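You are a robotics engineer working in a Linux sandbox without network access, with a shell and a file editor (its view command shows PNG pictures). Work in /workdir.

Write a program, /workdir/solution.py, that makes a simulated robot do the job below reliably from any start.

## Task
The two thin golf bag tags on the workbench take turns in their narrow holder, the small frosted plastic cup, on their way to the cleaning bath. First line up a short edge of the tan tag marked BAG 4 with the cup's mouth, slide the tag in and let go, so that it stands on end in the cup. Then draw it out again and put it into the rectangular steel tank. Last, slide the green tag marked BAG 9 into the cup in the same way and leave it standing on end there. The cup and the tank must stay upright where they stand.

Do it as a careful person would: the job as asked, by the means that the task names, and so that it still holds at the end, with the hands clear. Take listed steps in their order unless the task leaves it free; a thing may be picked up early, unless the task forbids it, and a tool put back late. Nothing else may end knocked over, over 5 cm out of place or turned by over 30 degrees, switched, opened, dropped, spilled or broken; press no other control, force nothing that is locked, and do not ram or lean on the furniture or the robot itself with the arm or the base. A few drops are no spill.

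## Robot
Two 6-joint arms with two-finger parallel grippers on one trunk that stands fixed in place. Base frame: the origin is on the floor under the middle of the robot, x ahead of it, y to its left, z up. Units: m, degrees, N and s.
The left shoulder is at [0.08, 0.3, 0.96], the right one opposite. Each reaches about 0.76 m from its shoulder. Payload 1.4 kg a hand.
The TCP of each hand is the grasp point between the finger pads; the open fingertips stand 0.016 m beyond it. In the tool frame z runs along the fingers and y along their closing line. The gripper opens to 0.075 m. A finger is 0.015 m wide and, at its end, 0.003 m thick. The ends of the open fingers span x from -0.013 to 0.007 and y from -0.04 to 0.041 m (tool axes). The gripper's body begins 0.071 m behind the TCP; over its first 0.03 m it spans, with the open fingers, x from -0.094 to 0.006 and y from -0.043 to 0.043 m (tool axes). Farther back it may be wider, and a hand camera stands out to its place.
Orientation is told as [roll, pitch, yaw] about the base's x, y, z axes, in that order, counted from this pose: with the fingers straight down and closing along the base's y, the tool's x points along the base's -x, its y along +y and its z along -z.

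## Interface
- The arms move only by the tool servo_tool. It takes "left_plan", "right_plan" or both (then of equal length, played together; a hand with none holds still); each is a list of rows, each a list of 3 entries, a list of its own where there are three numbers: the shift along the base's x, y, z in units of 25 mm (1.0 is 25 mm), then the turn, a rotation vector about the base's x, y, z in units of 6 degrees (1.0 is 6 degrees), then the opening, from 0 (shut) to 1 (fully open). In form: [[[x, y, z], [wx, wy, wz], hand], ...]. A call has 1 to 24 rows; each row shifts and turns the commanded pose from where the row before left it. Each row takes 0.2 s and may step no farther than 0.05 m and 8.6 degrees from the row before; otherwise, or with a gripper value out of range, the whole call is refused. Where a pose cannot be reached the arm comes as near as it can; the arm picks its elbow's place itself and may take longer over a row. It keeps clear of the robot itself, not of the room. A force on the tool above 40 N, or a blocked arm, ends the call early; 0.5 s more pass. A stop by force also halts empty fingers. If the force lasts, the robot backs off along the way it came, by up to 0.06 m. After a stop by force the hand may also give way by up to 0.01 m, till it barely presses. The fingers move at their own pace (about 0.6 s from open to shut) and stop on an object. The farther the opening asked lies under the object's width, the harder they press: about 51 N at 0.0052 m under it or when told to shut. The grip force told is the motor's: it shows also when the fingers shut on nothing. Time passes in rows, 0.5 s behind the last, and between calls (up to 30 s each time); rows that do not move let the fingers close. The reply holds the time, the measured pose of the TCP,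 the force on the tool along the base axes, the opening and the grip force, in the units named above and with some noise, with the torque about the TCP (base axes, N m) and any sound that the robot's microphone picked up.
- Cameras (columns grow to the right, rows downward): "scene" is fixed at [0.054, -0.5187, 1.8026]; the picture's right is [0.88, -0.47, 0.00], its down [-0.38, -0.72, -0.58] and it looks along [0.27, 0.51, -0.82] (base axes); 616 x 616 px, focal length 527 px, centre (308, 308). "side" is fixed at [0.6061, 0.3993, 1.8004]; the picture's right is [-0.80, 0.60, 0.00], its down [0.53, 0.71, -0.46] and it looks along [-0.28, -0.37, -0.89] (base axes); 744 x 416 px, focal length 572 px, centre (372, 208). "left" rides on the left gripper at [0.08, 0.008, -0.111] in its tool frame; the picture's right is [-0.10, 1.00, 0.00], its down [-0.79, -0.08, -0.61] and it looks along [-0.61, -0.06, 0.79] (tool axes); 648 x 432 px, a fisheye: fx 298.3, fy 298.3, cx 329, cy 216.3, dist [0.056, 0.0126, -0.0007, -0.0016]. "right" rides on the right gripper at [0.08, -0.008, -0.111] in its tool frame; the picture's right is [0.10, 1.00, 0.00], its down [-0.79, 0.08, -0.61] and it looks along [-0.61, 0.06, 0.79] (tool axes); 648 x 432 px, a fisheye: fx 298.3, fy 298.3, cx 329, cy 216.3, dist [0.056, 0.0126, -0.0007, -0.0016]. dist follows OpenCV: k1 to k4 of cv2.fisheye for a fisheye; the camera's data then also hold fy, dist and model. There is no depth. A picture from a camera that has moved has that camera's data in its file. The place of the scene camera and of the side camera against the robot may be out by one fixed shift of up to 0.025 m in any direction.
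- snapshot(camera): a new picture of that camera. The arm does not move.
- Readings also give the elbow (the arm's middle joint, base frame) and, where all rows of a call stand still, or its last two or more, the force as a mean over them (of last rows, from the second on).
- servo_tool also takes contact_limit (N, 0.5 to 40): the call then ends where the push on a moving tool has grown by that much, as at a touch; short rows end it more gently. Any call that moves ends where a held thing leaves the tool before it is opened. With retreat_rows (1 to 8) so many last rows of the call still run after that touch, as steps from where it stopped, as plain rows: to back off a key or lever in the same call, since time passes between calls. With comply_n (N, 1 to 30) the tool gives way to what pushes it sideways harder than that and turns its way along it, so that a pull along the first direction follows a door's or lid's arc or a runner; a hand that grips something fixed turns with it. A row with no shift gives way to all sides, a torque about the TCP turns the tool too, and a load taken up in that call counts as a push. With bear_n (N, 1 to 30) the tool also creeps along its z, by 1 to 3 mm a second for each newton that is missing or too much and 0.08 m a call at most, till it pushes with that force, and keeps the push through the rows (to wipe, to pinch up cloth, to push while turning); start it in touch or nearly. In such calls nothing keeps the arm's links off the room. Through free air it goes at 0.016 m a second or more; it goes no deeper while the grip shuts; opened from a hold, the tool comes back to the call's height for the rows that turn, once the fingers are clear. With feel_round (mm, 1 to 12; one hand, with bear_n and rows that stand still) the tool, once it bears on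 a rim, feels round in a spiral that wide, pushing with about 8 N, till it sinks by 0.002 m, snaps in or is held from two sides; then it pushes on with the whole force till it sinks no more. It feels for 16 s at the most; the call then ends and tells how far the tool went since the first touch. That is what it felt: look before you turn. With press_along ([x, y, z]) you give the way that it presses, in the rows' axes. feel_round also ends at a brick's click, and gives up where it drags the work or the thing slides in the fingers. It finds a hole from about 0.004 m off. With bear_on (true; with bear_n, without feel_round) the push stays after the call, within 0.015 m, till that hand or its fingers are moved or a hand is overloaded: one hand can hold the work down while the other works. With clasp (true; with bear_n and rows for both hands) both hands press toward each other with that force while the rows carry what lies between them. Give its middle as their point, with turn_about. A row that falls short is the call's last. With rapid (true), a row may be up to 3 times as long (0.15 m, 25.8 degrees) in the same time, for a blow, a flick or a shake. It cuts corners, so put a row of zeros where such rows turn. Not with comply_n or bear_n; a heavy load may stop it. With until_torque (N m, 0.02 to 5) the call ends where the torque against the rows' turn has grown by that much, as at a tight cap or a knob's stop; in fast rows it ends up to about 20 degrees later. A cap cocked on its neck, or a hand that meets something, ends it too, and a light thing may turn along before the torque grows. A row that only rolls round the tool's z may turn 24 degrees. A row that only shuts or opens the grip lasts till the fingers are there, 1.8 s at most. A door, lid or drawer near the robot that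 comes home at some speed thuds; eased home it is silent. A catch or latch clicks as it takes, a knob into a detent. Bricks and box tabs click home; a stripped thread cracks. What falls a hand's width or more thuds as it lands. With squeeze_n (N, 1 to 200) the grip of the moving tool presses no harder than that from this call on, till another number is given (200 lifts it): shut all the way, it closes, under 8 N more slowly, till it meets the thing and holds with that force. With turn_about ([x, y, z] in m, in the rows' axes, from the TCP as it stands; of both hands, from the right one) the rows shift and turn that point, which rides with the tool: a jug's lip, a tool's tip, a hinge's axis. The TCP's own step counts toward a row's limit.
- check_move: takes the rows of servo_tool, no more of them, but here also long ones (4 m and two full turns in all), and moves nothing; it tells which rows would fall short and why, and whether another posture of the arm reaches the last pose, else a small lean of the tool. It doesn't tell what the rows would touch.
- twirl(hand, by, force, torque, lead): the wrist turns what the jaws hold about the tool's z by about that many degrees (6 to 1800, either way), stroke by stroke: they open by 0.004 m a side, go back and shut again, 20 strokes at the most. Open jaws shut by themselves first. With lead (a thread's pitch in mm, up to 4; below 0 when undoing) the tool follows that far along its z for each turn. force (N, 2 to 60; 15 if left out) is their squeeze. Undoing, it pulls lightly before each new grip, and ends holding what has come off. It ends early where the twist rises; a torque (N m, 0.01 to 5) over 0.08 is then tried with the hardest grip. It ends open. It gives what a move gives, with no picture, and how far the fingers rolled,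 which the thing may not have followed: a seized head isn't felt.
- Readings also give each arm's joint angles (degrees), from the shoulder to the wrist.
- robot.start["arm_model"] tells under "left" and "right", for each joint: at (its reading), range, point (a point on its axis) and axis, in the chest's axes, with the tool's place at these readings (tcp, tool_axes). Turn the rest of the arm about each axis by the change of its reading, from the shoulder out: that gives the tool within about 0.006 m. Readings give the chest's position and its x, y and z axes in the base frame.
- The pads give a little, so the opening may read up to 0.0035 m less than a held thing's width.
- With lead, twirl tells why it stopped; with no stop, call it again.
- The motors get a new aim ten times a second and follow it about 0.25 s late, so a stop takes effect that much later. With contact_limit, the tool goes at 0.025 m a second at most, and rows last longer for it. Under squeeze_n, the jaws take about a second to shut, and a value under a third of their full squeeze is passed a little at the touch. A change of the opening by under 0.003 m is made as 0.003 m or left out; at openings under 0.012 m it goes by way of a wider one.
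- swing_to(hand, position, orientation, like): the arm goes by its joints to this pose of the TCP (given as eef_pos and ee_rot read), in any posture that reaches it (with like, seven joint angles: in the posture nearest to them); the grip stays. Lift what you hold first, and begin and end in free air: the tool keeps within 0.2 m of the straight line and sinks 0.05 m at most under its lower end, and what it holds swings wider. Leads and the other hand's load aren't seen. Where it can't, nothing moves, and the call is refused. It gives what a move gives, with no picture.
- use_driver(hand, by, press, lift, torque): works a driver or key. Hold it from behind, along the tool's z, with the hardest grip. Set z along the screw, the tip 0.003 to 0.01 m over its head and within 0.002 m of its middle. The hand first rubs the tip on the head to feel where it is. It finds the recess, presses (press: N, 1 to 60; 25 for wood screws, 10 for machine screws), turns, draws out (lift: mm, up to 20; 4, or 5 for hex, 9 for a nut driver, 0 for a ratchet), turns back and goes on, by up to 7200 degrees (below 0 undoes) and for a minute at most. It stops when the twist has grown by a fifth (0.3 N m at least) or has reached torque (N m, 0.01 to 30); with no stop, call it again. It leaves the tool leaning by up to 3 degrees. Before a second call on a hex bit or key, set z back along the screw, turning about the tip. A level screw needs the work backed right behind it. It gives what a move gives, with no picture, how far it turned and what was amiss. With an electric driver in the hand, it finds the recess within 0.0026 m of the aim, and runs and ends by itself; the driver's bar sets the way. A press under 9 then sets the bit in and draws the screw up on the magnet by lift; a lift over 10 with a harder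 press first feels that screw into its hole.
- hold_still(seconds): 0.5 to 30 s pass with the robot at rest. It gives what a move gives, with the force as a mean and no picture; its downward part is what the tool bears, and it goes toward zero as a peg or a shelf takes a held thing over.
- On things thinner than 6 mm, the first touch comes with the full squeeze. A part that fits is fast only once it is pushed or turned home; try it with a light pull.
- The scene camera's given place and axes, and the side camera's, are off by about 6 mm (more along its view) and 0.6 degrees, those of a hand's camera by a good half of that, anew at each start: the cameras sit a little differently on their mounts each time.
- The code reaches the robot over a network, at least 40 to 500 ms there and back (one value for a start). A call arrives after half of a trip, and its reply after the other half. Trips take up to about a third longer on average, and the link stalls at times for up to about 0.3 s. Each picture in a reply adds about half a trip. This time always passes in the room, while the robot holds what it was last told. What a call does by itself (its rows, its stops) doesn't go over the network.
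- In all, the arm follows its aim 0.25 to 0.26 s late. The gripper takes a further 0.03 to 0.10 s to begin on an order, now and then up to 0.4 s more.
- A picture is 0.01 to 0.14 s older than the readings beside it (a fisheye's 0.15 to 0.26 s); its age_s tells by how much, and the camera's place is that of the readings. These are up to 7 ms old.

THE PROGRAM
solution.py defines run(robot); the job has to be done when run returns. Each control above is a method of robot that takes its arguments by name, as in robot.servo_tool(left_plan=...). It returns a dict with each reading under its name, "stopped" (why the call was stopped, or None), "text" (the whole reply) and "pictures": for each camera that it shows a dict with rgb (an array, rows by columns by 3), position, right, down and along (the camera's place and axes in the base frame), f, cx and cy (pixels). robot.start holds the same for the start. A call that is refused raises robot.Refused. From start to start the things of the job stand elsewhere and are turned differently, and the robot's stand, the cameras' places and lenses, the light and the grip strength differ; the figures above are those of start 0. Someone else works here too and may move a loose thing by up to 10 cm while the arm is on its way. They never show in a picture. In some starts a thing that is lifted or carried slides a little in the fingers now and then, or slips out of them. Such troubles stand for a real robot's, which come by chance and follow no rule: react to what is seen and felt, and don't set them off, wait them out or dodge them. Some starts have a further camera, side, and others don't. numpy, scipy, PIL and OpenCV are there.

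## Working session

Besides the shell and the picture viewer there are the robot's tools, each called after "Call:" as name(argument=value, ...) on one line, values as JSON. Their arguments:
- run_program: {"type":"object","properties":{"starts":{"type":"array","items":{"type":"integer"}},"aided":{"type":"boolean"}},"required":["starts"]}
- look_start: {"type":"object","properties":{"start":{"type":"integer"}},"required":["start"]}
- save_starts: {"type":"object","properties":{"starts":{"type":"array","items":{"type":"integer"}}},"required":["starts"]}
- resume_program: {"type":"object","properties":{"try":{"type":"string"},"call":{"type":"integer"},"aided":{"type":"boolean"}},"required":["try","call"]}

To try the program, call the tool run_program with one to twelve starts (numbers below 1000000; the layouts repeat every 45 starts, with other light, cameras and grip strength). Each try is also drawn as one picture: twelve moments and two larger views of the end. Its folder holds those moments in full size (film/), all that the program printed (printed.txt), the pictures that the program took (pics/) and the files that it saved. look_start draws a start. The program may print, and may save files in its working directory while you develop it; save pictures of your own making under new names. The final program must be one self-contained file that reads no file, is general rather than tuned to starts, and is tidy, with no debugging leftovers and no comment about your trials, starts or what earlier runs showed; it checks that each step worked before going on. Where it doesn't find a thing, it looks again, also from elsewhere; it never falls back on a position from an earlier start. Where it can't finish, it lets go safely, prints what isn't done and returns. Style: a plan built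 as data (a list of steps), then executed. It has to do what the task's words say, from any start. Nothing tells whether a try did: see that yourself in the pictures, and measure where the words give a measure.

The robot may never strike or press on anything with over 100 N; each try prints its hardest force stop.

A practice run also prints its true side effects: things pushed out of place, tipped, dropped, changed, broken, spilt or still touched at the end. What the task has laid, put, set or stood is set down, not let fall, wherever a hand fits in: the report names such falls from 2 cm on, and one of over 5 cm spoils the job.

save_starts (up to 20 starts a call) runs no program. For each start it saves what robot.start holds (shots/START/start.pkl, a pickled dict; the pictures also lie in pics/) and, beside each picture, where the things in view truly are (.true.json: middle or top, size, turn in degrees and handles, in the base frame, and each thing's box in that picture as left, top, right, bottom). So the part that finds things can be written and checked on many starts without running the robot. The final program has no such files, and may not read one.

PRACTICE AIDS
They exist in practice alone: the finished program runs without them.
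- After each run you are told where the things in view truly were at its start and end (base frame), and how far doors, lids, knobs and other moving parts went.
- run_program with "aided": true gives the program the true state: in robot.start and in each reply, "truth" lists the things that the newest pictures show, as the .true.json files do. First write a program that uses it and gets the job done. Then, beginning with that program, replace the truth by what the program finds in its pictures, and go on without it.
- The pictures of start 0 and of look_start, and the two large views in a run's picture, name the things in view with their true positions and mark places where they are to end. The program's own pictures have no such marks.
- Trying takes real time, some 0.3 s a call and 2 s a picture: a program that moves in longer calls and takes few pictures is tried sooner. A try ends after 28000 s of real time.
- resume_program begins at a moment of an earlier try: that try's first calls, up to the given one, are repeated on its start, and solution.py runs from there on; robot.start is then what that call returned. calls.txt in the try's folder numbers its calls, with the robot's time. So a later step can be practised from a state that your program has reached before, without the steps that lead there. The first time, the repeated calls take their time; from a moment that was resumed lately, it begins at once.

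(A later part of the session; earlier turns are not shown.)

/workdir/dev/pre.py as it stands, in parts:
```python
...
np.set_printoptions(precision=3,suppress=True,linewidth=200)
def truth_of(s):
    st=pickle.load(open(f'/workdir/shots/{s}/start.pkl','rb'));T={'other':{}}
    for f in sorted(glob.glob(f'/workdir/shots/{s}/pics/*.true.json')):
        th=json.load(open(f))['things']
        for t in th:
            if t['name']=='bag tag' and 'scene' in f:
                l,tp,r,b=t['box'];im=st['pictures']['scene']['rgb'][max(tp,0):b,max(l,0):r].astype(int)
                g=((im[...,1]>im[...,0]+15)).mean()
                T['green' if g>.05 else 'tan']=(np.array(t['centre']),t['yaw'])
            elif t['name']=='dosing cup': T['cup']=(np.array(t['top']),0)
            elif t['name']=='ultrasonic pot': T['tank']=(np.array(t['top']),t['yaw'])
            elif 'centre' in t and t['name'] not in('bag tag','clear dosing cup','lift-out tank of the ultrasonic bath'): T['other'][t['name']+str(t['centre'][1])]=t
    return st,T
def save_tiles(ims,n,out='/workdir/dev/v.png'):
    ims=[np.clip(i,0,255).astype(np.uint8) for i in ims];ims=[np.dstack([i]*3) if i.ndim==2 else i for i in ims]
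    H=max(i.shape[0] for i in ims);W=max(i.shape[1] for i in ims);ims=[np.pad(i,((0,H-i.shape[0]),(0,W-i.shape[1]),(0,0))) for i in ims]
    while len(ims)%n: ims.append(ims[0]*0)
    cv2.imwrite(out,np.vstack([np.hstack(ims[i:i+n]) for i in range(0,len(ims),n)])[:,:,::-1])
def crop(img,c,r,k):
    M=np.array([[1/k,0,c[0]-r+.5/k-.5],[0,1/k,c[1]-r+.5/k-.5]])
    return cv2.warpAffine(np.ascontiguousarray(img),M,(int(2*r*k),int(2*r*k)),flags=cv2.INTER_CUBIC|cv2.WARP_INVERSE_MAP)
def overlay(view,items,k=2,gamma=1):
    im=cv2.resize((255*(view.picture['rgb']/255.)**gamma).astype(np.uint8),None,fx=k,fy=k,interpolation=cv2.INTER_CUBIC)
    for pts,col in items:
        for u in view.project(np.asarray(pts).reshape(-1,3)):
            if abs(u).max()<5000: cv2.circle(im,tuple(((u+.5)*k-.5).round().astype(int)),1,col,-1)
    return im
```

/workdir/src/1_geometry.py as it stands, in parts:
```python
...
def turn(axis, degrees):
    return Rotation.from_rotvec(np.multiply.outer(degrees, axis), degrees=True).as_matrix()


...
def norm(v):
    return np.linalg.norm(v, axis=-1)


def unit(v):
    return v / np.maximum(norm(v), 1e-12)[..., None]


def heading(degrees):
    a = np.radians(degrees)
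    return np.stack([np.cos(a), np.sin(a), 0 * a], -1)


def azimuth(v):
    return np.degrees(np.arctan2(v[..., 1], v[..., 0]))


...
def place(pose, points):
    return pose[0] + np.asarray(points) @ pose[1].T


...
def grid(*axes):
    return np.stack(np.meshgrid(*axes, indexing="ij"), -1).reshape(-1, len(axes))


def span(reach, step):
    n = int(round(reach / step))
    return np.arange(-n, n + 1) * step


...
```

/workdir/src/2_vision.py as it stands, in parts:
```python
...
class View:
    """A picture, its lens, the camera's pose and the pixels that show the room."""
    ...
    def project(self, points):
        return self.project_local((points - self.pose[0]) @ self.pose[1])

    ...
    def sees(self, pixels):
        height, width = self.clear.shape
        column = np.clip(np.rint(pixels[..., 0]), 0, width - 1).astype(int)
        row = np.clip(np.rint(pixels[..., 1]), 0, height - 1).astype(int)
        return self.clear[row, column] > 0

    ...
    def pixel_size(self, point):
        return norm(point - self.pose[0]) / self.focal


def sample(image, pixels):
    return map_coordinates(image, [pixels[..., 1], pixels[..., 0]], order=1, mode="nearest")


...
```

View /workdir/dev/v.png

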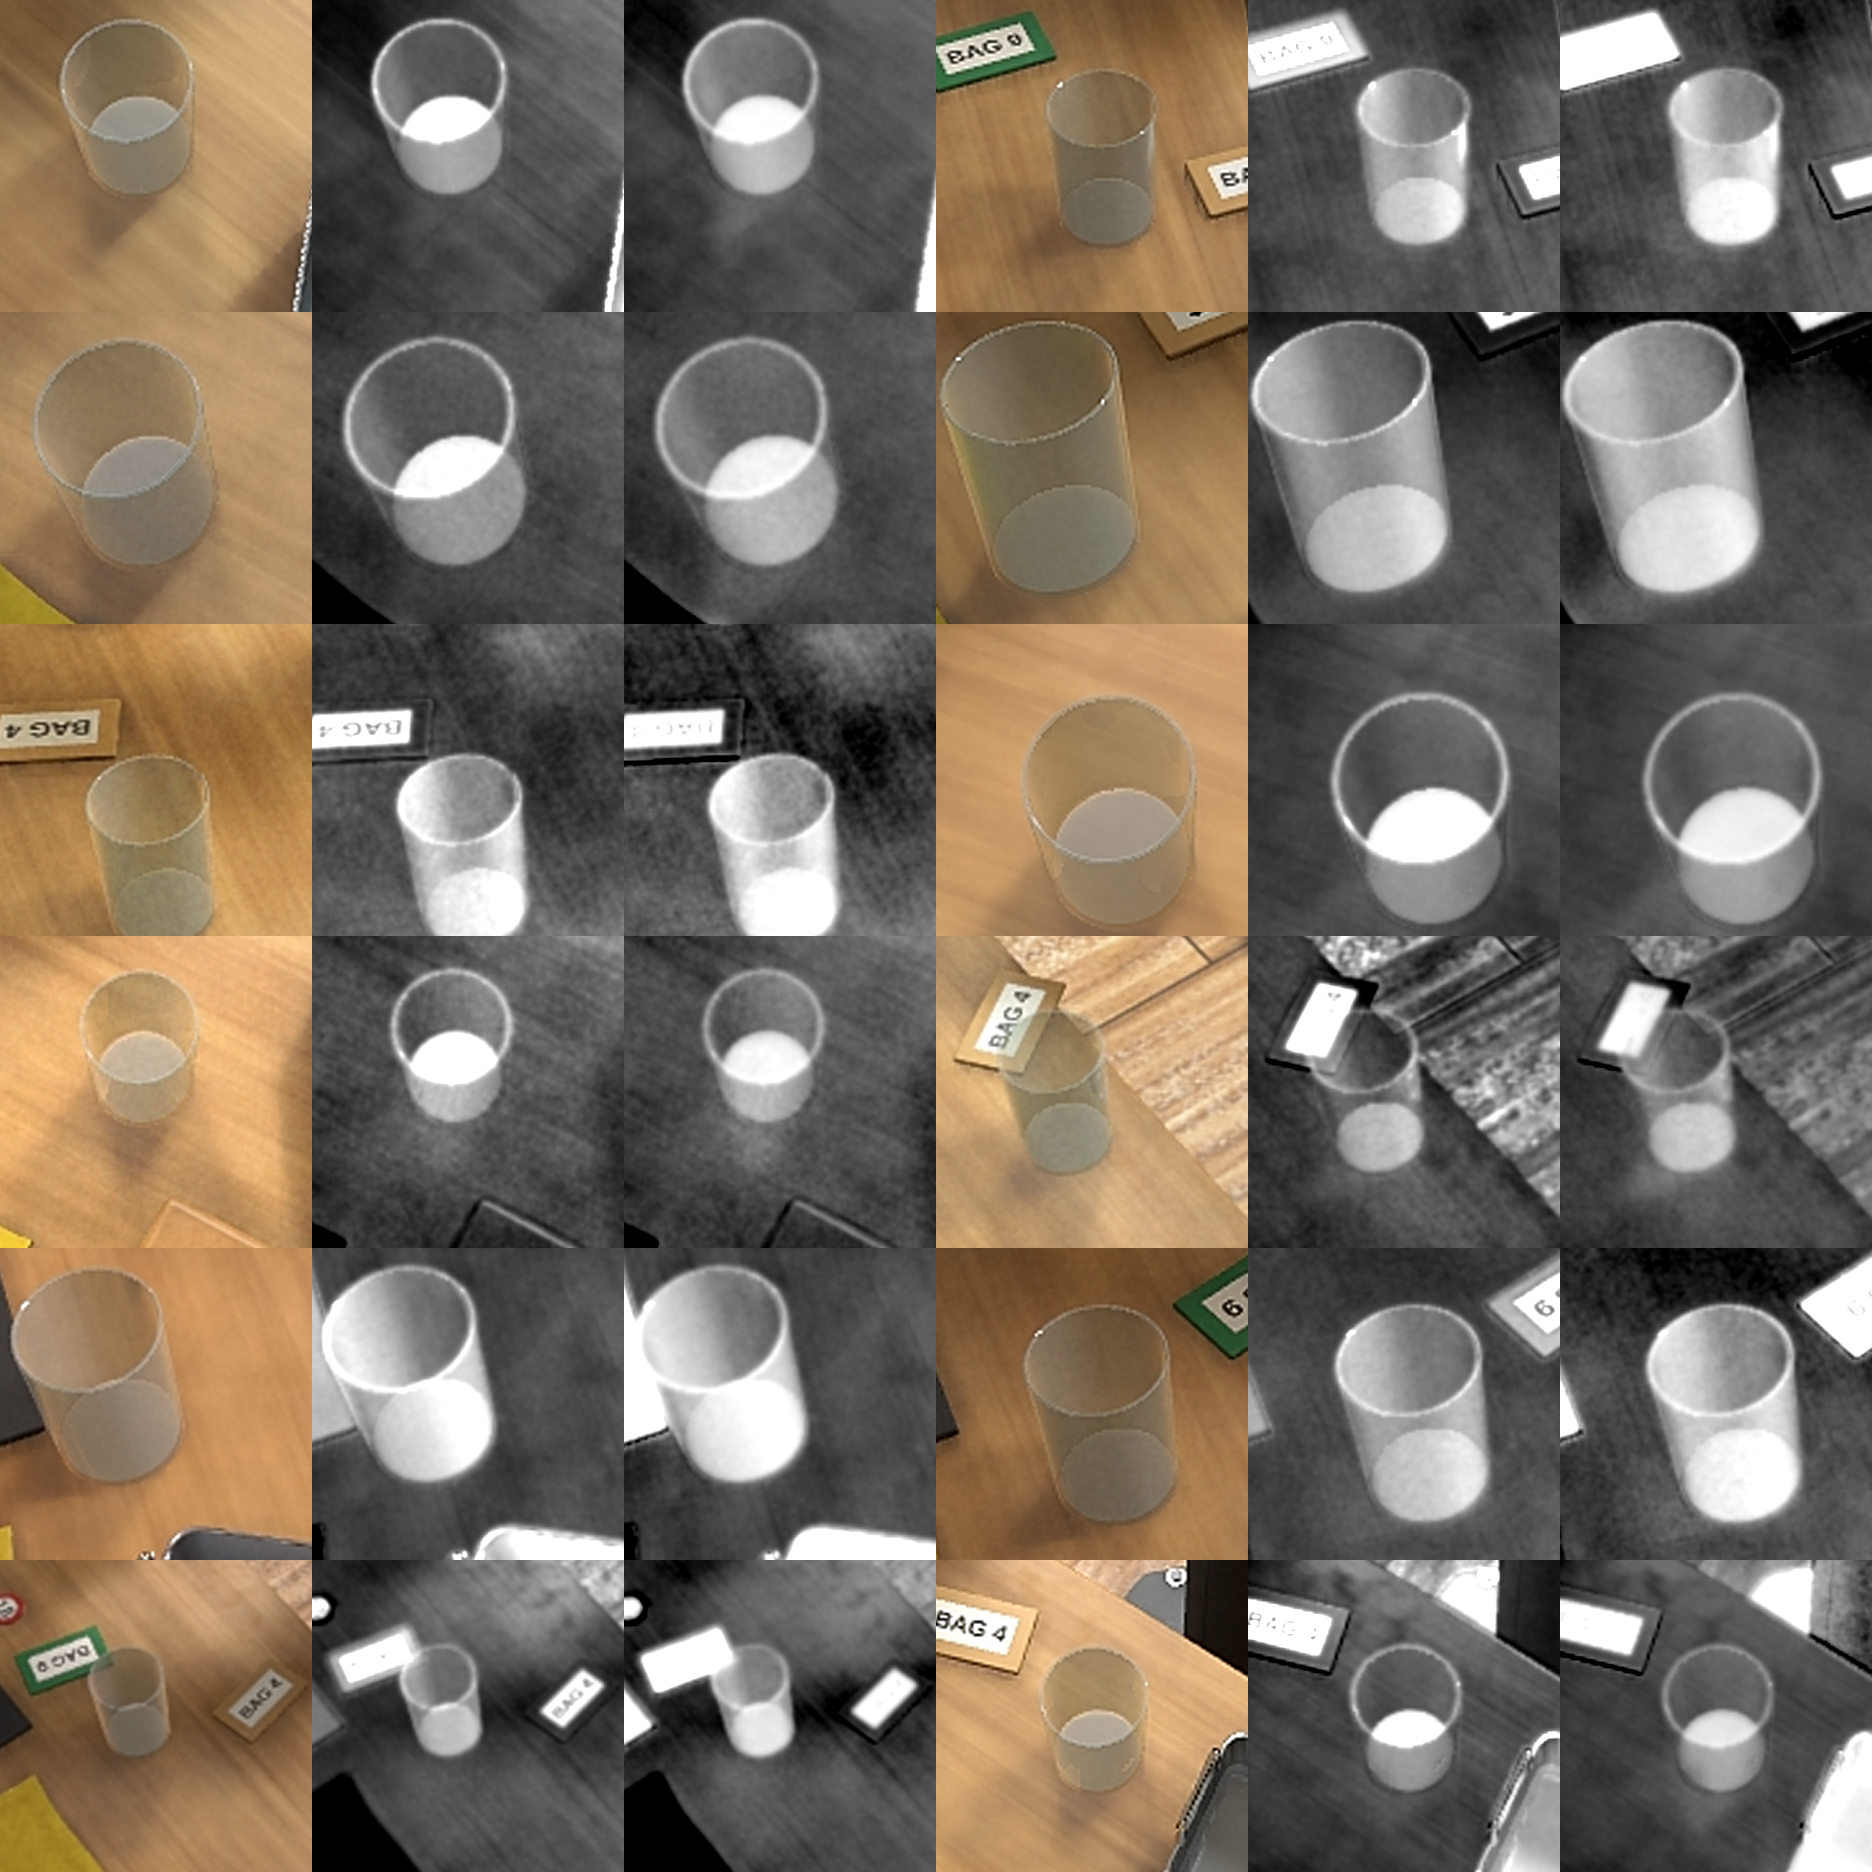

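```bash
cd /workdir; cat > src/3_finding.py <<'E'

# ---------------------------------------------------------------- finding the things

def box_loop(length, width, z, corner, counts):
    a, b = length / 2, width / 2
    xs, ys = np.linspace(corner - a, a - corner, counts[0]), np.linspace(corner - b, b - corner, counts[1])
    return np.vstack([grid(xs, [-b], [z]), grid([a], ys, [z]), grid(xs[::-1], [b], [z]), grid([-a], ys[::-1], [z])])


LABEL_LOOP = box_loop(LABEL_LENGTH, LABEL_WIDTH, TAG_THICK / 2, 0.004, (8, 4))
BORDER_LOOP = box_loop(0.072, 0.039, TAG_THICK / 2, 0.004, (8, 4))
TEXT_AREA = grid(span(0.024, 0.002), span(0.01, 0.002), [TAG_THICK / 2])
TANK_LOOP = box_loop(TANK_LENGTH, TANK_WIDTH, TANK_HEIGHT, 0.014, (9, 7))
FLOOR_LOOP = (CUP_FOOT - 0.001) * heading(np.arange(0, 360, 22.5)) + FLOOR * Z


def cup_loops(eye, feet):
    """The silhouettes of cups that stand at these points."""
    facing = azimuth(eye - feet)[:, None]
    graze = np.degrees(np.arccos(np.minimum(CUP_RIM / norm((eye - feet)[:, :2]), 0.9)))[:, None]
    share = np.linspace(0.1, 0.9, 5)[:, None]
    radius = CUP_FOOT + share * (CUP_RIM - CUP_FOOT)
    near = CUP_FOOT * heading(facing + graze * np.linspace(-0.8, 0.8, 8))
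    far = CUP_RIM * heading(facing + 180 + (180 - graze) * np.linspace(-0.85, 0.85, 10)) + CUP_HEIGHT * Z
    up, down = (radius * heading(facing + side * graze) + share * CUP_HEIGHT * Z for side in (1, -1))
    return feet[:, None] + np.concatenate([near, up, far, down[:, ::-1]], 1)


def stand_out(view, image, loops, gap, cap):
    """How much brighter closed loops of points are inside than outside, from -1 to 1."""
    pixels = view.project(loops)
    normals = unit((np.roll(pixels, -1, -2) - np.roll(pixels, 1, -2))[..., ::-1] * [1, -1])
    normals *= np.sign(np.sum(normals * (pixels - pixels.mean(-2, keepdims=True)), -1))[..., None]
    step = normals * np.maximum(gap / view.pixel_size(loops), 1.3)[..., None]
    inner, outer = pixels - step, pixels + step
    seen = view.sees(inner) & view.sees(outer)
    rise = np.clip((sample(image, inner) - sample(image, outer)) / cap, -1, 1)
    return np.sum(rise * seen, -1) / np.maximum(seen.sum(-1), 0.7 * seen.shape[-1])


def bright_places(view, image, area, step, probes, margin):
    """Places in an area (middle, reach) where the image is brighter than the bench at the probes."""
    places = area[0] + grid(span(area[1][0], step), span(area[1][1], step), [0])
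    pixels = view.project(places[:, None] + probes)
    seen = view.sees(pixels).any(1)
    values = np.median(sample(image, pixels[seen]), 1)
    return places[seen][values > np.percentile(values, 25) + margin] if seen.any() else places[:0]


def best_poses(scores, places, yaws, count):
    """The poses with the best scores (by yaw and place) that lie apart from each other."""
    best, poses = scores.max(0), []
    while len(poses) < count and len(best) and best.max() > 0.4:
        k = best.argmax()
        poses.append((places[k], turn(Z, yaws[scores[:, k].argmax()])))
        best[norm(places - places[k]) < 0.03] = 0
    return poses


def flat_candidates(view, image, loop, places, yaw_step, gap, cap, count):
    yaws = np.arange(0.0, 180.0, yaw_step)
    scores = [stand_out(view, image, places[:, None] + loop @ turn(Z, yaw).T, gap, cap) for yaw in yaws]
    return best_poses(np.array(scores), places, yaws, count)


def best_fit(fits, least):
    """The fitted pose whose outline matched best, if it matched well enough."""
    shares = [matched.sum() / max(seen.sum(), 0.65 * len(seen)) for _, seen, matched in fits]
    return fits[np.argmax(shares)][0] if shares and max(shares) >= least else None


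def search_widths(view, point, off):
    """Widths in pixels for a fit whose outline may begin that far off."""
    first = np.clip(off / view.pixel_size(point), 3, 12)
    return first, first * 0.6, 2.5, 1.5


def tag_colour(view, pose):
    """The name of the tag whose label lies at this pose, or None."""
    border, text = (view.project(place(pose, points)) for points in (BORDER_LOOP, TEXT_AREA))
    border, text = border[view.sees(border)], text[view.sees(text)]
    if min(len(border), len(text)) < 8:
        return None
    channels = view.red, view.green, view.blue
    light = sample(view.green, text)
    paper = np.array([np.median(sample(image, text[light >= np.percentile(light, 70)])) for image in channels])
    red, green, blue = np.array([np.median(sample(image, border)) for image in channels]) / np.maximum(paper, 1)
    if np.percentile(light, 8) > 0.85 * paper[1] or paper[2] < 0.55 * paper[0]:
        return None
    if green > 1.35 * red and green > 1.15 * blue:
        return "green"
    return "tan" if red > 0.5 and red > 1.03 * green and green > 1.15 * blue else None


def fit_label(view, pose, spread, off):
    return fit(view, view.veil, LABEL, pose, spread, search_widths(view, pose[0], off), 12)


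def find_tag(view, name, area, doubt):
    """Pose of a tag that lies face up in an area; doubt is the camera's error in height and tilt."""
    area = area[0] + TAG_THICK / 2 * Z, area[1]
    places = bright_places(view, view.veil, area, 0.003, grid([-0.007, 0.007], [-0.007, 0.007], [0.002]), 25)
    spread = [0.01, 0.01, doubt[0], doubt[1], doubt[1], 6]
    fits = [fit_label(view, pose, spread, 0.005)
            for pose in flat_candidates(view, view.veil, LABEL_LOOP, places, 10, 0.003, 25, 6)]
    return best_fit([found for found in fits if tag_colour(view, found[0]) == name], 0.7)


def fit_cup(view, pose, spread, off):
    return fit(view, view.veil, cup_outline, pose, spread, search_widths(view, pose[0], off), 3.5)


def find_cup(view, area, doubt):
    places = bright_places(view, view.veil, area, 0.004, FLOOR_LOOP[::4] * [0.6, 0.6, 1], 5)
    scores = (2 * stand_out(view, view.veil, cup_loops(view.pose[0], places), 0.004, 10)
              + stand_out(view, view.veil, places[:, None] + FLOOR_LOOP, 0.004, 10)) / 3
    spread = [0.01, 0.01, doubt[0], doubt[1], doubt[1], 1]
    return best_fit([fit_cup(view, pose, spread, 0.006) for pose in best_poses(scores[None], places, [0.0], 5)], 0.6)


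def fit_tank(view, pose, spread, off):
    return fit(view, view.grey, TANK_MOUTH, pose, spread, search_widths(view, pose[0], off), 4, 0.6)


def find_tank(view, area, doubt):
    steel = np.minimum(view.grey + 60, view.blue - 15)
    places = bright_places(view, steel, area, 0.008, grid([-0.025, 0.025], [-0.025, 0.025], [TANK_HEIGHT]), 20)
    spread = [0.01, 0.01, doubt[0], doubt[1], doubt[1], 4]
    return best_fit([fit_tank(view, pose, spread, 0.008)
                     for pose in flat_candidates(view, view.grey, TANK_LOOP, places, 6, 0.007, 20, 3)], 0.6)
E
sed -i 's/^def truth_of(s):/def truth_of(s):/; s/T\[.cup.\]=(np.array(t\[.top.\]),0)/T["cup"]=(np.array(t["top"])-FLOOR*Z,0)/' dev/pre.py
cat > dev/t14.py <<'E'
exec(open('dev/pre.py').read())
_bf=best_fit;LAST=[]
def best_fit(fits,least):
    LAST[:]=[(f[0],f[2].sum()/max(f[1].sum(),.65*len(f[1]))) for f in fits];return _bf(fits,least)
AREA=(np.array([.5,-.05,BENCH]),(.26,.6))
for s in range(int(sys.argv[1]),int(sys.argv[2])):
    st,T=truth_of(s)
    for c in('scene','side'):
        v=View(st['pictures'][c]);out=f'{s:2} {c:5}';D=(.012,1)
        for nm,fn in(('cup',lambda:find_cup(v,AREA,D)),('tank',lambda:find_tank(v,AREA,D)),('tan',lambda:find_tag(v,'tan',AREA,D)),('green',lambda:find_tag(v,'green',AREA,D))):
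            t=time.time();r=fn();o=f' | {nm} {time.time()-t:.1f}s'
            for p,q in sorted(LAST,key=lambda x:-x[1])[:3]:
                d=norm(p[0][:2]-T[nm][0][:2]) if nm in T else 9;o+=f' {q:.2f}'+('*' if d<.055 else ' ')
            o+=' --' if r is None else f' {1000*norm(r[0][:2]-T[nm][0][:2]):.0f}' if nm in T else ' ?'
            out+=o.ljust(36)
        print(out,flush=True)
E
(python3 dev/t14.py 0 30 > dev/o1.txt 2>&1 & python3 dev/t14.py 30 60 > dev/o2.txt 2>&1; wait); cat dev/o1.txt dev/o2.txt
```

```text
 0 scene | cup 0.4s 0.81* 0.37  0.34  18     | tank 1.4s 1.00* 0.88* 0.72  18    | tan 4.2s 1.00* 0.79  0.59  17     | green 4.7s 1.00* 9               
 0 side  | cup 0.5s 0.95* 0.47  0.33  7      | tank 1.7s 0.95* 0.75  0.67  11    | tan 3.3s 1.00* 0.61  0.49  13     | green 3.4s 1.00* 11              
 1 scene | cup 0.6s 0.89* 0.40  0.31  23     | tank 2.1s 1.00* 0.79  0.72  42    | tan 4.9s 1.00* 20                 | green 5.2s 1.00* 20              
 1 side  | cup 0.4s 0.98* 0.48  0.37  16     | tank 0.9s 0.99* 0.85* 0.79  14    | tan 1.7s 1.00* 0.57  0.50  10     | green 1.4s 1.00* 9               
 2 scene | cup 0.4s 0.94* 0.41  0.40  16     | tank 1.1s 1.00* 0.84* 0.74  18    | tan 3.4s 1.00* 0.77  0.54  3      | green 3.6s 1.00* 3               
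 2 side  | cup 0.6s 0.98* 0.56  0.41  8      | tank 1.5s 0.75* 0.70  0.69  21    | tan 3.6s 1.00* 0.98  0.79  19     | green 3.8s 1.00* 22              
 3 scene | cup 0.5s 1.00* 0.43  0.34  31     | tank 1.0s 1.00* 0.72  0.62  25    | tan 2.2s 1.00* 0.41  29           | green 2.2s 1.00* 27              
 3 side  | cup 0.6s 0.99* 0.54  0.50  22     | tank 1.4s 1.00* 0.85  0.84  32    | tan 3.0s 1.00* 0.68  21           | green 3.2s 1.00* 22              
 4 scene | cup 0.5s 0.97* 0.56  0.35  28     | tank 0.8s 1.00* 0.77  0.72  23    | tan 1.8s 1.00* 0.71  25           | green 1.9s 1.00* 25              
 4 side  | cup 0.6s 0.70* 0.43  0.38  14     | tank 1.6s 1.00* 0.93* 0.74  35    | tan 5.4s 1.00* 0.75  19           | green 4.6s 1.00* 25              
 5 scene | cup 0.7s 0.99* 0.55  0.36  13     | tank 1.3s 1.00* 0.85  0.72  3     | tan 2.6s 1.00* 0.64  0.61  6      | green 2.0s 1.00* 7               
 5 side  | cup 0.4s 0.86* 0.45  0.42  29     | tank 1.0s 0.96* 0.71* 0.63  25    | tan 2.0s 1.00* 0.70  17           | green 2.0s 1.00* 18              
 6 scene | cup 0.5s 0.96* 0.26  0.23  29     | tank 1.5s 0.97* 0.87* 0.54  28    | tan 3.2s 1.00* 32                 | green 3.5s 1.00* 34              
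 6 side  | cup 0.5s 0.99* 0.56  0.45  23     | tank 0.8s 1.00* 0.72  0.72  19    | tan 1.3s 1.00* 0.52  22           | green 1.1s 1.00* 22              
 7 scene | cup 0.4s 0.97* 0.41  0.40  10     | tank 0.4s 0.97* 0.75  0.68  11    | tan 1.1s 1.00* 8                  | green 1.1s 1.00* 8               
 7 side  | cup 0.4s 0.68* 0.33* 0.32  26     | tank 1.1s 1.00* 0.79  0.72* 27    | tan 2.2s 1.00* 0.73  17           | green 2.4s 1.00* 17              
 8 scene | cup 0.5s 0.99* 0.44  0.30  14     | tank 1.1s 1.00* 0.77  0.66  28    | tan 2.3s 1.00* 0.57  19           | green 2.5s 1.00* 17              
 8 side  | cup 0.7s 0.94* 0.51  0.50  22     | tank 1.1s 0.97* 0.84  0.75  29    | tan 2.9s 1.00* 0.79  0.61  22     | green 2.9s 1.00* 19              
 9 scene | cup 0.4s 0.81* 0.29* 0.28  27     | tank 1.4s 0.96* 0.79* 0.69  17    | tan 3.9s 1.00* 0.70  0.62  19     | green 4.2s 1.00* 19              
 9 side  | cup 0.6s 0.96* 0.40  0.38  26     | tank 1.3s 1.00* 0.75  0.74  14    | tan 2.9s 1.00* 0.88  0.73  22     | green 2.8s 1.00* 20              
10 scene | cup 0.5s 0.94* 0.30  0.27  17     | tank 0.8s 0.99* 0.89  0.68  19    | tan 1.5s 1.00* 0.79  0.66  16     | green 1.6s 1.00* 16              
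10 side  | cup 0.5s 0.89* 0.42  0.37  17     | tank 1.6s 1.00* 0.82  0.71* 33    | tan 3.1s 1.00* 0.61  20           | green 3.2s 1.00* 21              
11 scene | cup 0.5s 0.99* 0.44  0.39  12     | tank 1.2s 1.00* 0.77  0.73  8     | tan 3.1s 1.00* 0.52  4            | green 3.0s 1.00* 2               
11 side  | cup 0.6s 0.81* 0.36  0.36  10     | tank 1.3s 0.99* 0.82* 0.78* 53    | tan 2.4s 1.00* 0.48  30           | green 2.3s 1.00* 32              
12 scene | cup 0.6s 1.00* 0.41  0.38  20     | tank 1.7s 0.99* 0.71  0.60  33    | tan 2.7s 1.00* 0.52  26           | green 2.4s 0.52* --              
12 side  | cup 0.4s 0.99* 0.50  0.46  12     | tank 1.0s 1.00* 0.93  0.75  26    | tan 2.1s 1.00* 0.43  14           | green 2.1s 1.00* 14              
13 scene | cup 0.4s 1.00* 0.41  0.37  9      | tank 1.2s 0.97* 0.90* 0.66  5     | tan 2.7s 1.00* 0.65  0.48  9      | green 2.9s 1.00* 10              
13 side  | cup 0.5s 0.98* 0.31  0.29  24     | tank 1.5s 0.97* 0.78* 0.74  33    | tan 3.8s 1.00* 0.75  31           | green 3.9s 1.00* 34              
14 scene | cup 0.4s 1.00* 0.41  0.40  44     | tank 1.5s 0.94  0.82  0.74  55    | tan 2.9s 1.00* 0.61  0.55  53     | green 3.2s 1.00  64              
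14 side  | cup 0.5s 0.96* 0.57  0.38  31     | tank 1.4s 0.99* 0.94* 0.70  9     | tan 2.7s 1.00* 0.79  17           | green 2.8s 1.00* 18              
15 scene | cup 0.6s 0.96* 0.32  0.31  17     | tank 1.5s 0.94* 0.82  0.75  19    | tan 3.8s 1.00* 0.62  21           | green 3.3s 1.00* 21              
15 side  | cup 0.3s 0.93* 0.74  0.70  8      | tank 0.9s 1.00* 0.90* 0.79* 9     | tan 2.4s 1.00* 0.77  4            | green 2.6s 1.00* 4               
16 scene | cup 0.5s 0.99* 0.53  0.38  13     | tank 1.2s 0.99* 0.82* 0.77  21    | tan 3.1s 1.00* 16                 | green 2.9s 1.00* 18              
16 side  | cup 0.4s 0.81* 0.61  0.38  18     | tank 1.3s 1.00* 0.84  0.76* 27    | tan 3.8s 1.00* 14                 | green 4.4s 1.00* 19              
17 scene | cup 0.4s 0.94* 0.56  0.39  20     | tank 0.7s 1.00* 0.82* 0.68  32    | tan 2.1s 1.00* 0.71  28           | green 2.1s 1.00* 32              
17 side  | cup 0.5s 0.83* 0.38  0.37  42     | tank 1.4s 0.96* 0.96* 0.71* 23    | tan 3.3s 1.00* 0.80  0.66  19     | green 2.7s 1.00* 18              
18 scene | cup 0.3s 0.98* 0.58  0.44  26     | tank 0.9s 0.99* 0.79  0.66* 18    | tan 1.5s 1.00* 0.55  0.38  27     | green 1.5s 1.00* 26              
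18 side  | cup 0.3s 0.80* 0.52  0.41* 5      | tank 1.0s 1.00* 0.84* 0.74  38    | tan 2.5s 1.00* 0.88  15           | green 2.4s --                    
19 scene | cup 0.4s 0.98* 0.31  0.27  12     | tank 1.2s 0.91* 0.63  0.56  18    | tan 3.2s 1.00* 0.79  0.62  12     | green 2.6s 1.00* 13              
19 side  | cup 0.5s 0.99* 0.41  0.40  13     | tank 1.0s 1.00* 0.74* 0.67  27    | tan 3.2s 1.00* 28                 | green 3.3s 1.00* 31              
20 scene | cup 0.3s 0.96* 0.38  0.34  23     | tank 1.0s 0.99* 0.81  0.78  28    | tan 3.1s 1.00* 26                 | green 3.5s 1.00* 24              
20 side  | cup 0.4s 0.94* 0.33  0.33  13     | tank 1.3s 1.00* 0.85  0.78  16    | tan 3.2s 1.00* 6                  | green 3.3s 1.00* 8               
21 scene | cup 0.5s 0.78* 0.30  0.26  24     | tank 1.1s 1.00* 0.90  0.68* 34    | tan 2.7s 1.00* 0.62  0.57  17     | green 3.0s 1.00* 18              
21 side  | cup 0.5s 0.99* 0.45  0.44  27     | tank 1.3s 0.99* 0.78* 0.63  8     | tan 3.0s 1.00* 0.79  0.70  19     | green 3.1s 1.00* 19              
22 scene | cup 0.6s 0.99* 0.32  0.26  25     | tank 1.3s 0.93* 0.84  0.74  32    | tan 4.2s 1.00* 29                 | green 4.0s 1.00* 31              
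22 side  | cup 0.6s 0.69* 0.68* 0.44  42     | tank 1.9s 1.00* 0.76  0.74  4     | tan 4.4s 1.00* 0.79  0.57  5      | green 3.8s 1.00* 9               
23 scene | cup 0.4s 1.00* 0.54  0.33  25     | tank 0.8s 1.00* 0.84  0.82* 39    | tan 1.7s 1.00* 0.64  26           | green 2.6s 1.00* 27              
23 side  | cup 0.6s 0.97* 0.44  0.40  16     | tank 2.1s 1.00* 0.87  0.87  12    | tan 4.4s 1.00* 0.62  11           | green 3.7s 1.00* 12              
24 scene | cup 0.4s 1.00* 0.55  0.52  32     | tank 1.0s 1.00* 0.82  0.75  38    | tan 3.1s 1.00* 34                 | green 2.9s 1.00* 36              
24 side  | cup 0.5s 0.97* 0.44  0.43  14     | tank 0.9s 1.00* 0.75  0.60  32    | tan 3.7s 1.00* 0.93  0.65  21     | green 3.8s 1.00* 20              
25 scene | cup 0.4s 0.90* 0.52  0.33  17     | tank 0.6s 0.96* 0.57* 0.54  22    | tan 1.6s 1.00* 19                 | green 1.5s 1.00* 18              
25 side  | cup 0.5s 0.99* 0.50  0.34  13     | tank 1.4s 1.00* 0.77  0.77  12    | tan 3.2s 1.00* 0.88  0.68  13     | green 3.3s 1.00* 11              
26 scene | cup 0.7s 0.97* 0.37  0.28  12     | tank 1.4s 0.97* 0.82  0.66  10    | tan 3.1s 1.00* 0.75  0.54  10     | green 3.1s 1.00* 9               
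26 side  | cup 0.5s 0.99* 0.54  0.46  11     | tank 1.6s 1.00* 0.88  0.76  32    | tan 4.0s 0.84* 0.77  16           | green 3.8s 1.00* 19              
27 scene | cup 0.5s 0.88* 0.28  0.25* 12     | tank 1.7s 0.99* 0.71  0.69* 26    | tan 3.9s 1.00* 0.57  17           | green 4.8s 1.00* 18              
27 side  | cup 0.6s 0.94* 0.59  0.40  4      | tank 1.0s 1.00* 0.85  0.75  15    | tan 2.4s 1.00* 0.73  10           | green 2.2s 1.00* 9               
28 scene | cup 0.6s 0.98* 0.46  0.44  29     | tank 1.4s 0.87* 0.81  0.72  25    | tan 2.1s 1.00* 0.73  27           | green 2.1s 1.00* 28              
28 side  | cup 0.4s 0.71* 0.43  0.36  19     | tank 1.6s 1.00* 0.87* 0.81  33    | tan 5.1s 1.00* 0.75  24           | green 3.8s 1.00* 37              
29 scene | cup 0.4s 0.92* 0.43  0.37  26     | tank 1.1s 0.99* 0.86  0.81  21    | tan 3.4s 1.00* 0.85  0.59  18     | green 3.0s 1.00* 16              
29 side  | cup 0.4s 0.92* 0.36  0.31  7      | tank 0.9s 1.00* 1.00  0.87* 33    | tan 2.3s 1.00* 0.62  0.54  20     | green 2.7s 1.00* 16              
30 scene | cup 0.6s 0.95* 0.58  0.29  26     | tank 1.6s 1.00* 0.81* 0.66* 40    | tan 3.3s 1.00* 0.77  27           | green 3.5s 1.00* 27              
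30 side  | cup 0.7s 0.98* 0.55  0.31  19     | tank 2.1s 1.00* 0.85  0.72  25    | tan 4.0s 1.00* 0.93  25           | green 4.0s 1.00* 28              
31 scene | cup 0.4s 0.94* 0.39  0.27* 13     | tank 1.2s 1.00  0.78* 0.65  56    | tan 2.0s 1.00* 17                 | green 1.9s 1.00* 15              
31 side  | cup 0.5s 0.99* 0.31* 0.31  22     | tank 1.5s 0.85  0.78* 0.74  766   | tan 4.1s 1.00* 0.79  19           | green 3.7s 1.00* 20              
32 scene | cup 0.5s 1.00* 0.30  0.28  17     | tank 1.1s 1.00* 0.78  0.77  23    | tan 2.1s 1.00* 0.66  0.60  18     | green 2.2s 1.00* 16              
32 side  | cup 0.4s 0.89* 0.40  0.36  22     | tank 1.1s 1.00* 0.71* 0.66  16    | tan 2.1s 0.95* 0.57  0.46  17     | green 2.3s 1.00* 14              
33 scene | cup 0.4s 0.81* 0.38  0.31  21     | tank 1.0s 1.00* 0.77  0.62  24    | tan 3.1s 1.00* 22                 | green 3.2s 1.00* 21              
33 side  | cup 0.6s 0.85* 0.36  0.35  27     | tank 2.0s 1.00* 0.74* 0.72  21    | tan 5.4s 1.00* 10                 | green 5.1s 1.00* 7               
34 scene | cup 0.6s 0.93* 0.27  0.22  23     | tank 1.6s 1.00* 0.82  0.72  21    | tan 3.2s 1.00* 0.84  0.75  23     | green 3.4s 1.00* 22              
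34 side  | cup 0.6s 0.86* 0.42  0.41  12     | tank 1.3s 1.00* 0.75* 0.72* 24    | tan 2.9s 1.00* 0.52  20           | green 3.0s --                    
35 scene | cup 0.6s 1.00* 0.34* 0.28  27     | tank 1.6s 0.91* 0.78  0.68* 23    | tan 3.4s 1.00* 0.77  0.73  22     | green 2.6s 1.00* 19              
35 side  | cup 0.3s 1.00* 0.70  0.49  24     | tank 1.1s 0.94* 0.85  0.65* 17    | tan 2.6s 1.00* 0.70  0.48  19     | green 2.6s 1.00* 20              
36 scene | cup 0.6s 0.85  0.85* 0.47  546    | tank 1.0s 1.00* 0.81  0.65  16    | tan 2.3s 1.00* 0.61  0.55  4      | green 2.0s 1.00* 4               
36 side  | cup 0.5s 1.00* 0.38  0.32  15     | tank 1.2s 1.00* 0.72* 0.68  20    | tan 2.1s 1.00* 0.52  16           | green 2.0s 1.00* 13              
37 scene | cup 0.3s 0.99* 0.52  0.38  28     | tank 0.8s 1.00* 0.69  0.68  50    | tan 2.5s 1.00* 0.66  0.59  34     | green 2.5s 1.00* 35              
37 side  | cup 0.6s 0.80* 0.48  0.40  18     | tank 1.4s 1.00* 0.94  0.78  23    | tan 4.1s 1.00* 0.71  0.66  19     | green 4.3s 1.00* 23              
38 scene | cup 0.7s 0.98* 0.48  0.29  9      | tank 1.7s 0.99* 0.85  0.68  15    | tan 3.2s 1.00* 17                 | green 3.0s 1.00* 14              
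38 side  | cup 0.6s 0.66* 0.50  0.45  20     | tank 1.3s 1.00* 0.87  0.84* 14    | tan 2.7s 1.00* 0.55  6            | green 3.0s 1.00* 17              
39 scene | cup 0.4s 1.00* 0.42  0.40  5      | tank 0.9s 0.99* 0.74  0.69  17    | tan 1.8s 1.00* 0.62  4            | green 1.9s 1.00* 5               
39 side  | cup 0.5s 0.71* 0.35  0.33  23     | tank 1.4s 1.00* 0.93  0.82  24    | tan 4.6s 1.00* 0.66  6            | green 5.1s 1.00* 13              
40 scene | cup 0.5s 0.90* 0.53  0.49  8      | tank 1.3s 1.00* 0.79  0.60  7     | tan 2.7s 1.00* 0.70  6            | green 2.7s 1.00* 7               
40 side  | cup 0.5s 1.00* 0.41  0.39  10     | tank 1.6s 1.00* 0.91  0.90  12    | tan 3.3s 1.00* 0.70  8            | green 2.9s 1.00* 7               
41 scene | cup 0.4s 0.89* 0.42  0.38  9      | tank 1.3s 1.00* 0.91  0.81* 18    | tan 3.7s 1.00* 0.66  0.61  11     | green 3.1s 1.00* 15              
41 side  | cup 0.4s 0.76* 0.44  0.29  17     | tank 1.2s 0.97* 0.88  0.79  16    | tan 3.6s 1.00* 0.61  0.57  20     | green 3.7s 1.00* 24              
42 scene | cup 0.4s 0.99* 0.31  0.31  31     | tank 1.1s 1.00* 0.90  0.81  45    | tan 2.7s 1.00* 0.66  33           | green 2.9s 1.00* 32              
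42 side  | cup 0.4s 0.98* 0.40  0.29  22     | tank 1.5s 0.90  0.78  0.72* 441   | tan 3.5s 1.00* 0.79  22           | green 3.8s 1.00* 23              
43 scene | cup 0.4s 0.95* 0.58  0.43  26     | tank 1.2s 1.00* 0.87  0.58  17    | tan 3.0s 1.00* 0.84  0.77  22     | green 2.9s 1.00* 26              
43 side  | cup 0.5s 0.89* 0.41  0.31  19     | tank 1.3s 1.00* 0.90  0.82  22    | tan 2.6s 1.00* 0.73  0.61  23     | green 2.8s --                    
44 scene | cup 0.3s 0.99* 0.54  0.39  6      | tank 1.0s 0.97* 0.75  0.69  5     | tan 2.1s 1.00* 0.66  1            | green 1.9s 1.00* 3               
44 side  | cup 0.4s 0.91* 0.62  0.53  4      | tank 1.4s 1.00* 0.81  0.59  10    | tan 3.7s 1.00* 0.80  0.80  9      | green 2.6s 1.00* 6               
45 scene | cup 0.4s 0.89* 0.27  0.26  33     | tank 1.2s 0.97* 0.75  0.54  10    | tan 3.1s 1.00* 0.79  17           | green 3.5s 1.00* 20              
45 side  | cup 0.5s 0.98* 0.42  0.40  9      | tank 1.3s 1.00* 0.93  0.78  14    | tan 2.4s 1.00* 0.75  0.55  20     | green 2.4s 1.00* 22              
46 scene | cup 0.2s 0.98* 0.34* 0.22  9      | tank 0.8s 0.97* 0.85* 0.72  15    | tan 1.5s 1.00* 0.77  0.50  3      | green 1.5s 1.00* 4               
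46 side  | cup 0.4s 0.98* 0.46* 0.43  33     | tank 1.0s 1.00* 1.00* 0.82  35    | tan 3.4s 1.00* 0.82  0.75  19     | green 2.7s 1.00* 21              
47 scene | cup 0.2s 1.00* 0.59  0.36  32     | tank 0.7s 0.99* 0.78  0.72* 24    | tan 1.8s 1.00* 0.60  0.58  28     | green 1.6s 1.00* 28              
47 side  | cup 0.4s 0.98* 0.46  0.44  12     | tank 1.0s 0.76* 0.72  0.69  17    | tan 2.8s 1.00* 15                 | green 3.5s 1.00* 16              
48 scene | cup 0.3s 0.94* 0.44  0.38  22     | tank 0.8s 0.93* 0.85  0.76  22    | tan 1.9s 1.00* 22                 | green 1.7s 1.00* 23              
48 side  | cup 0.3s 0.94* 0.66  0.48  26     | tank 1.1s 1.00* 0.89  0.61  25    | tan 3.3s 1.00* 0.66  0.55  20     | green 3.0s 1.00* 21              
49 scene | cup 0.4s 0.99* 0.39  0.36  12     | tank 1.0s 1.00* 0.85  0.82  20    | tan 2.2s 1.00* 0.64  15           | green 2.1s 1.00* 14              
49 side  | cup 0.4s 0.99* 0.29  0.21  21     | tank 1.2s 1.00  0.96  0.81  326   | tan 3.2s 1.00* 11                 | green 3.2s 1.00* 8               
50 scene | cup 0.2s 0.99* 0.41  0.30  21     | tank 0.5s 0.93* 0.76  0.66  38    | tan 1.2s 1.00* 0.52  0.44  31     | green 1.2s 1.00* 25              
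50 side  | cup 0.4s 0.82* 0.73  0.34  18     | tank 1.0s 0.97* 0.85  0.82  14    | tan 2.6s 1.00* 0.79  0.73  12     | green 3.0s 1.00* 8               
51 scene | cup 0.3s 0.97* 0.40  0.36  16     | tank 0.6s 1.00* 0.81  0.76  20    | tan 2.2s 1.00* 0.86  24           | green 1.9s 1.00* 25              
51 side  | cup 0.3s 0.99* 0.51  0.38  19     | tank 1.4s 1.00* 1.00* 0.71* 19    | tan 3.1s 1.00* 0.79  9            | green 2.9s 1.00* 11              
52 scene | cup 0.8s 0.98* 0.35  0.35  19     | tank 1.6s 1.00* 0.84  0.72  9     | tan 4.2s 1.00* 0.86  0.75  6      | green 4.2s 1.00* 10              
52 side  | cup 0.4s 0.81* 0.50  0.39  8      | tank 1.2s 1.00* 0.76  0.74  40    | tan 3.2s 1.00* 0.59  0.54  19     | green 2.9s 1.00* 17              
53 scene | cup 0.5s 0.99* 0.32  0.31  19     | tank 1.1s 1.00* 0.76  0.74  39    | tan 2.1s 1.00* 0.59  24           | green 2.2s 1.00* 23              
53 side  | cup 0.5s 0.89* 0.42  0.41  17     | tank 1.3s 0.85  0.75* 0.65  833   | tan 2.5s 1.00* 0.73  0.66  17     | green 2.5s --                    
54 scene | cup 0.5s 1.00* 0.43  0.38  30     | tank 1.3s 1.00* 0.74  0.61  41    | tan 3.4s 1.00* 0.71  0.55  32     | green 3.5s 1.00* 33              
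54 side  | cup 0.5s 1.00* 0.29  0.27  27     | tank 1.5s 0.94* 0.88  0.54  23    | tan 4.9s 1.00* 0.79  0.64  11     | green 4.9s 1.00* 12              
55 scene | cup 0.5s 0.98* 0.49  0.47  20     | tank 1.1s 1.00* 0.85  0.40  28    | tan 1.8s 1.00* 22                 | green 1.7s 1.00* 20              
55 side  | cup 0.5s 0.92* 0.42  0.35  29     | tank 1.9s 1.00* 0.72* 0.71* 14    | tan 4.5s 1.00* 0.64  16           | green 4.6s 1.00* 16              
56 scene | cup 0.7s 1.00* 0.28  0.26  27     | tank 1.6s 1.00* 0.93  0.72  23    | tan 3.3s 1.00* 0.74  0.59  24     | green 3.4s 1.00* 24              
56 side  | cup 0.6s 0.93* 0.45  0.29  23     | tank 1.3s 0.97* 0.78  0.75* 43    | tan 3.1s 1.00* 0.57  22           | green 3.0s 1.00* 21              
57 scene | cup 0.5s 1.00* 0.47  0.36  24     | tank 1.4s 1.00* 0.77  0.72  43    | tan 2.9s 1.00* 0.52  22           | green 3.0s 1.00* 22              
57 side  | cup 0.6s 0.92* 0.44  0.30  17     | tank 1.4s 0.88* 0.83  0.71  18    | tan 2.8s 1.00* 0.75  18           | green 2.8s --                    
58 scene | cup 0.4s 0.91* 0.42  0.29  18     | tank 0.7s 1.00* 0.66  0.62  20    | tan 1.7s 1.00* 21                 | green 1.7s 1.00* 19              
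58 side  | cup 0.8s 0.87* 0.35* 0.24  19     | tank 2.4s 1.00* 0.97  0.91  50    | tan 5.3s 1.00* 33                 | green 5.3s 1.00* 38              
59 scene | cup 0.6s 0.97* 0.40  0.27  19     | tank 1.9s 0.91* 0.81  0.77  14    | tan 3.1s 1.00* 0.59  22           | green 3.6s 1.00* 22              
59 side  | cup 0.4s 0.98* 0.48  0.38  11     | tank 0.7s 0.88* 0.76  0.62  24    | tan 2.4s 1.00* 0.70  0.57  19     | green 2.5s 1.00* 22              
```

```bash
cd /workdir; cat > dev/t15.py <<'E'
exec(open('dev/pre.py').read())
ims=[];AREA=(np.array([.5,-.05,BENCH]),(.26,.6))
for s,c in [(1,'scene'),(11,'side'),(31,'scene'),(37,'scene'),(49,'side'),(58,'side'),(29,'side'),(42,'side'),(53,'side'),(18,'side'),(14,'side'),(40,'side')]:
    st,T=truth_of(s);v=View(st['pictures'][c])
    p=find_tank(v,AREA,(.012,1));im=overlay(v,[(place(p,TANK_MOUTH.points),(255,0,0))],3)
    u=v.project(p[0]+.05*Z);ims.append(crop(im,u*3,240,1));ims.append(crop(v.blue,u,80,3))
save_tiles(ims,4)
E
python3 dev/t15.py
```

```text
(no output)
```

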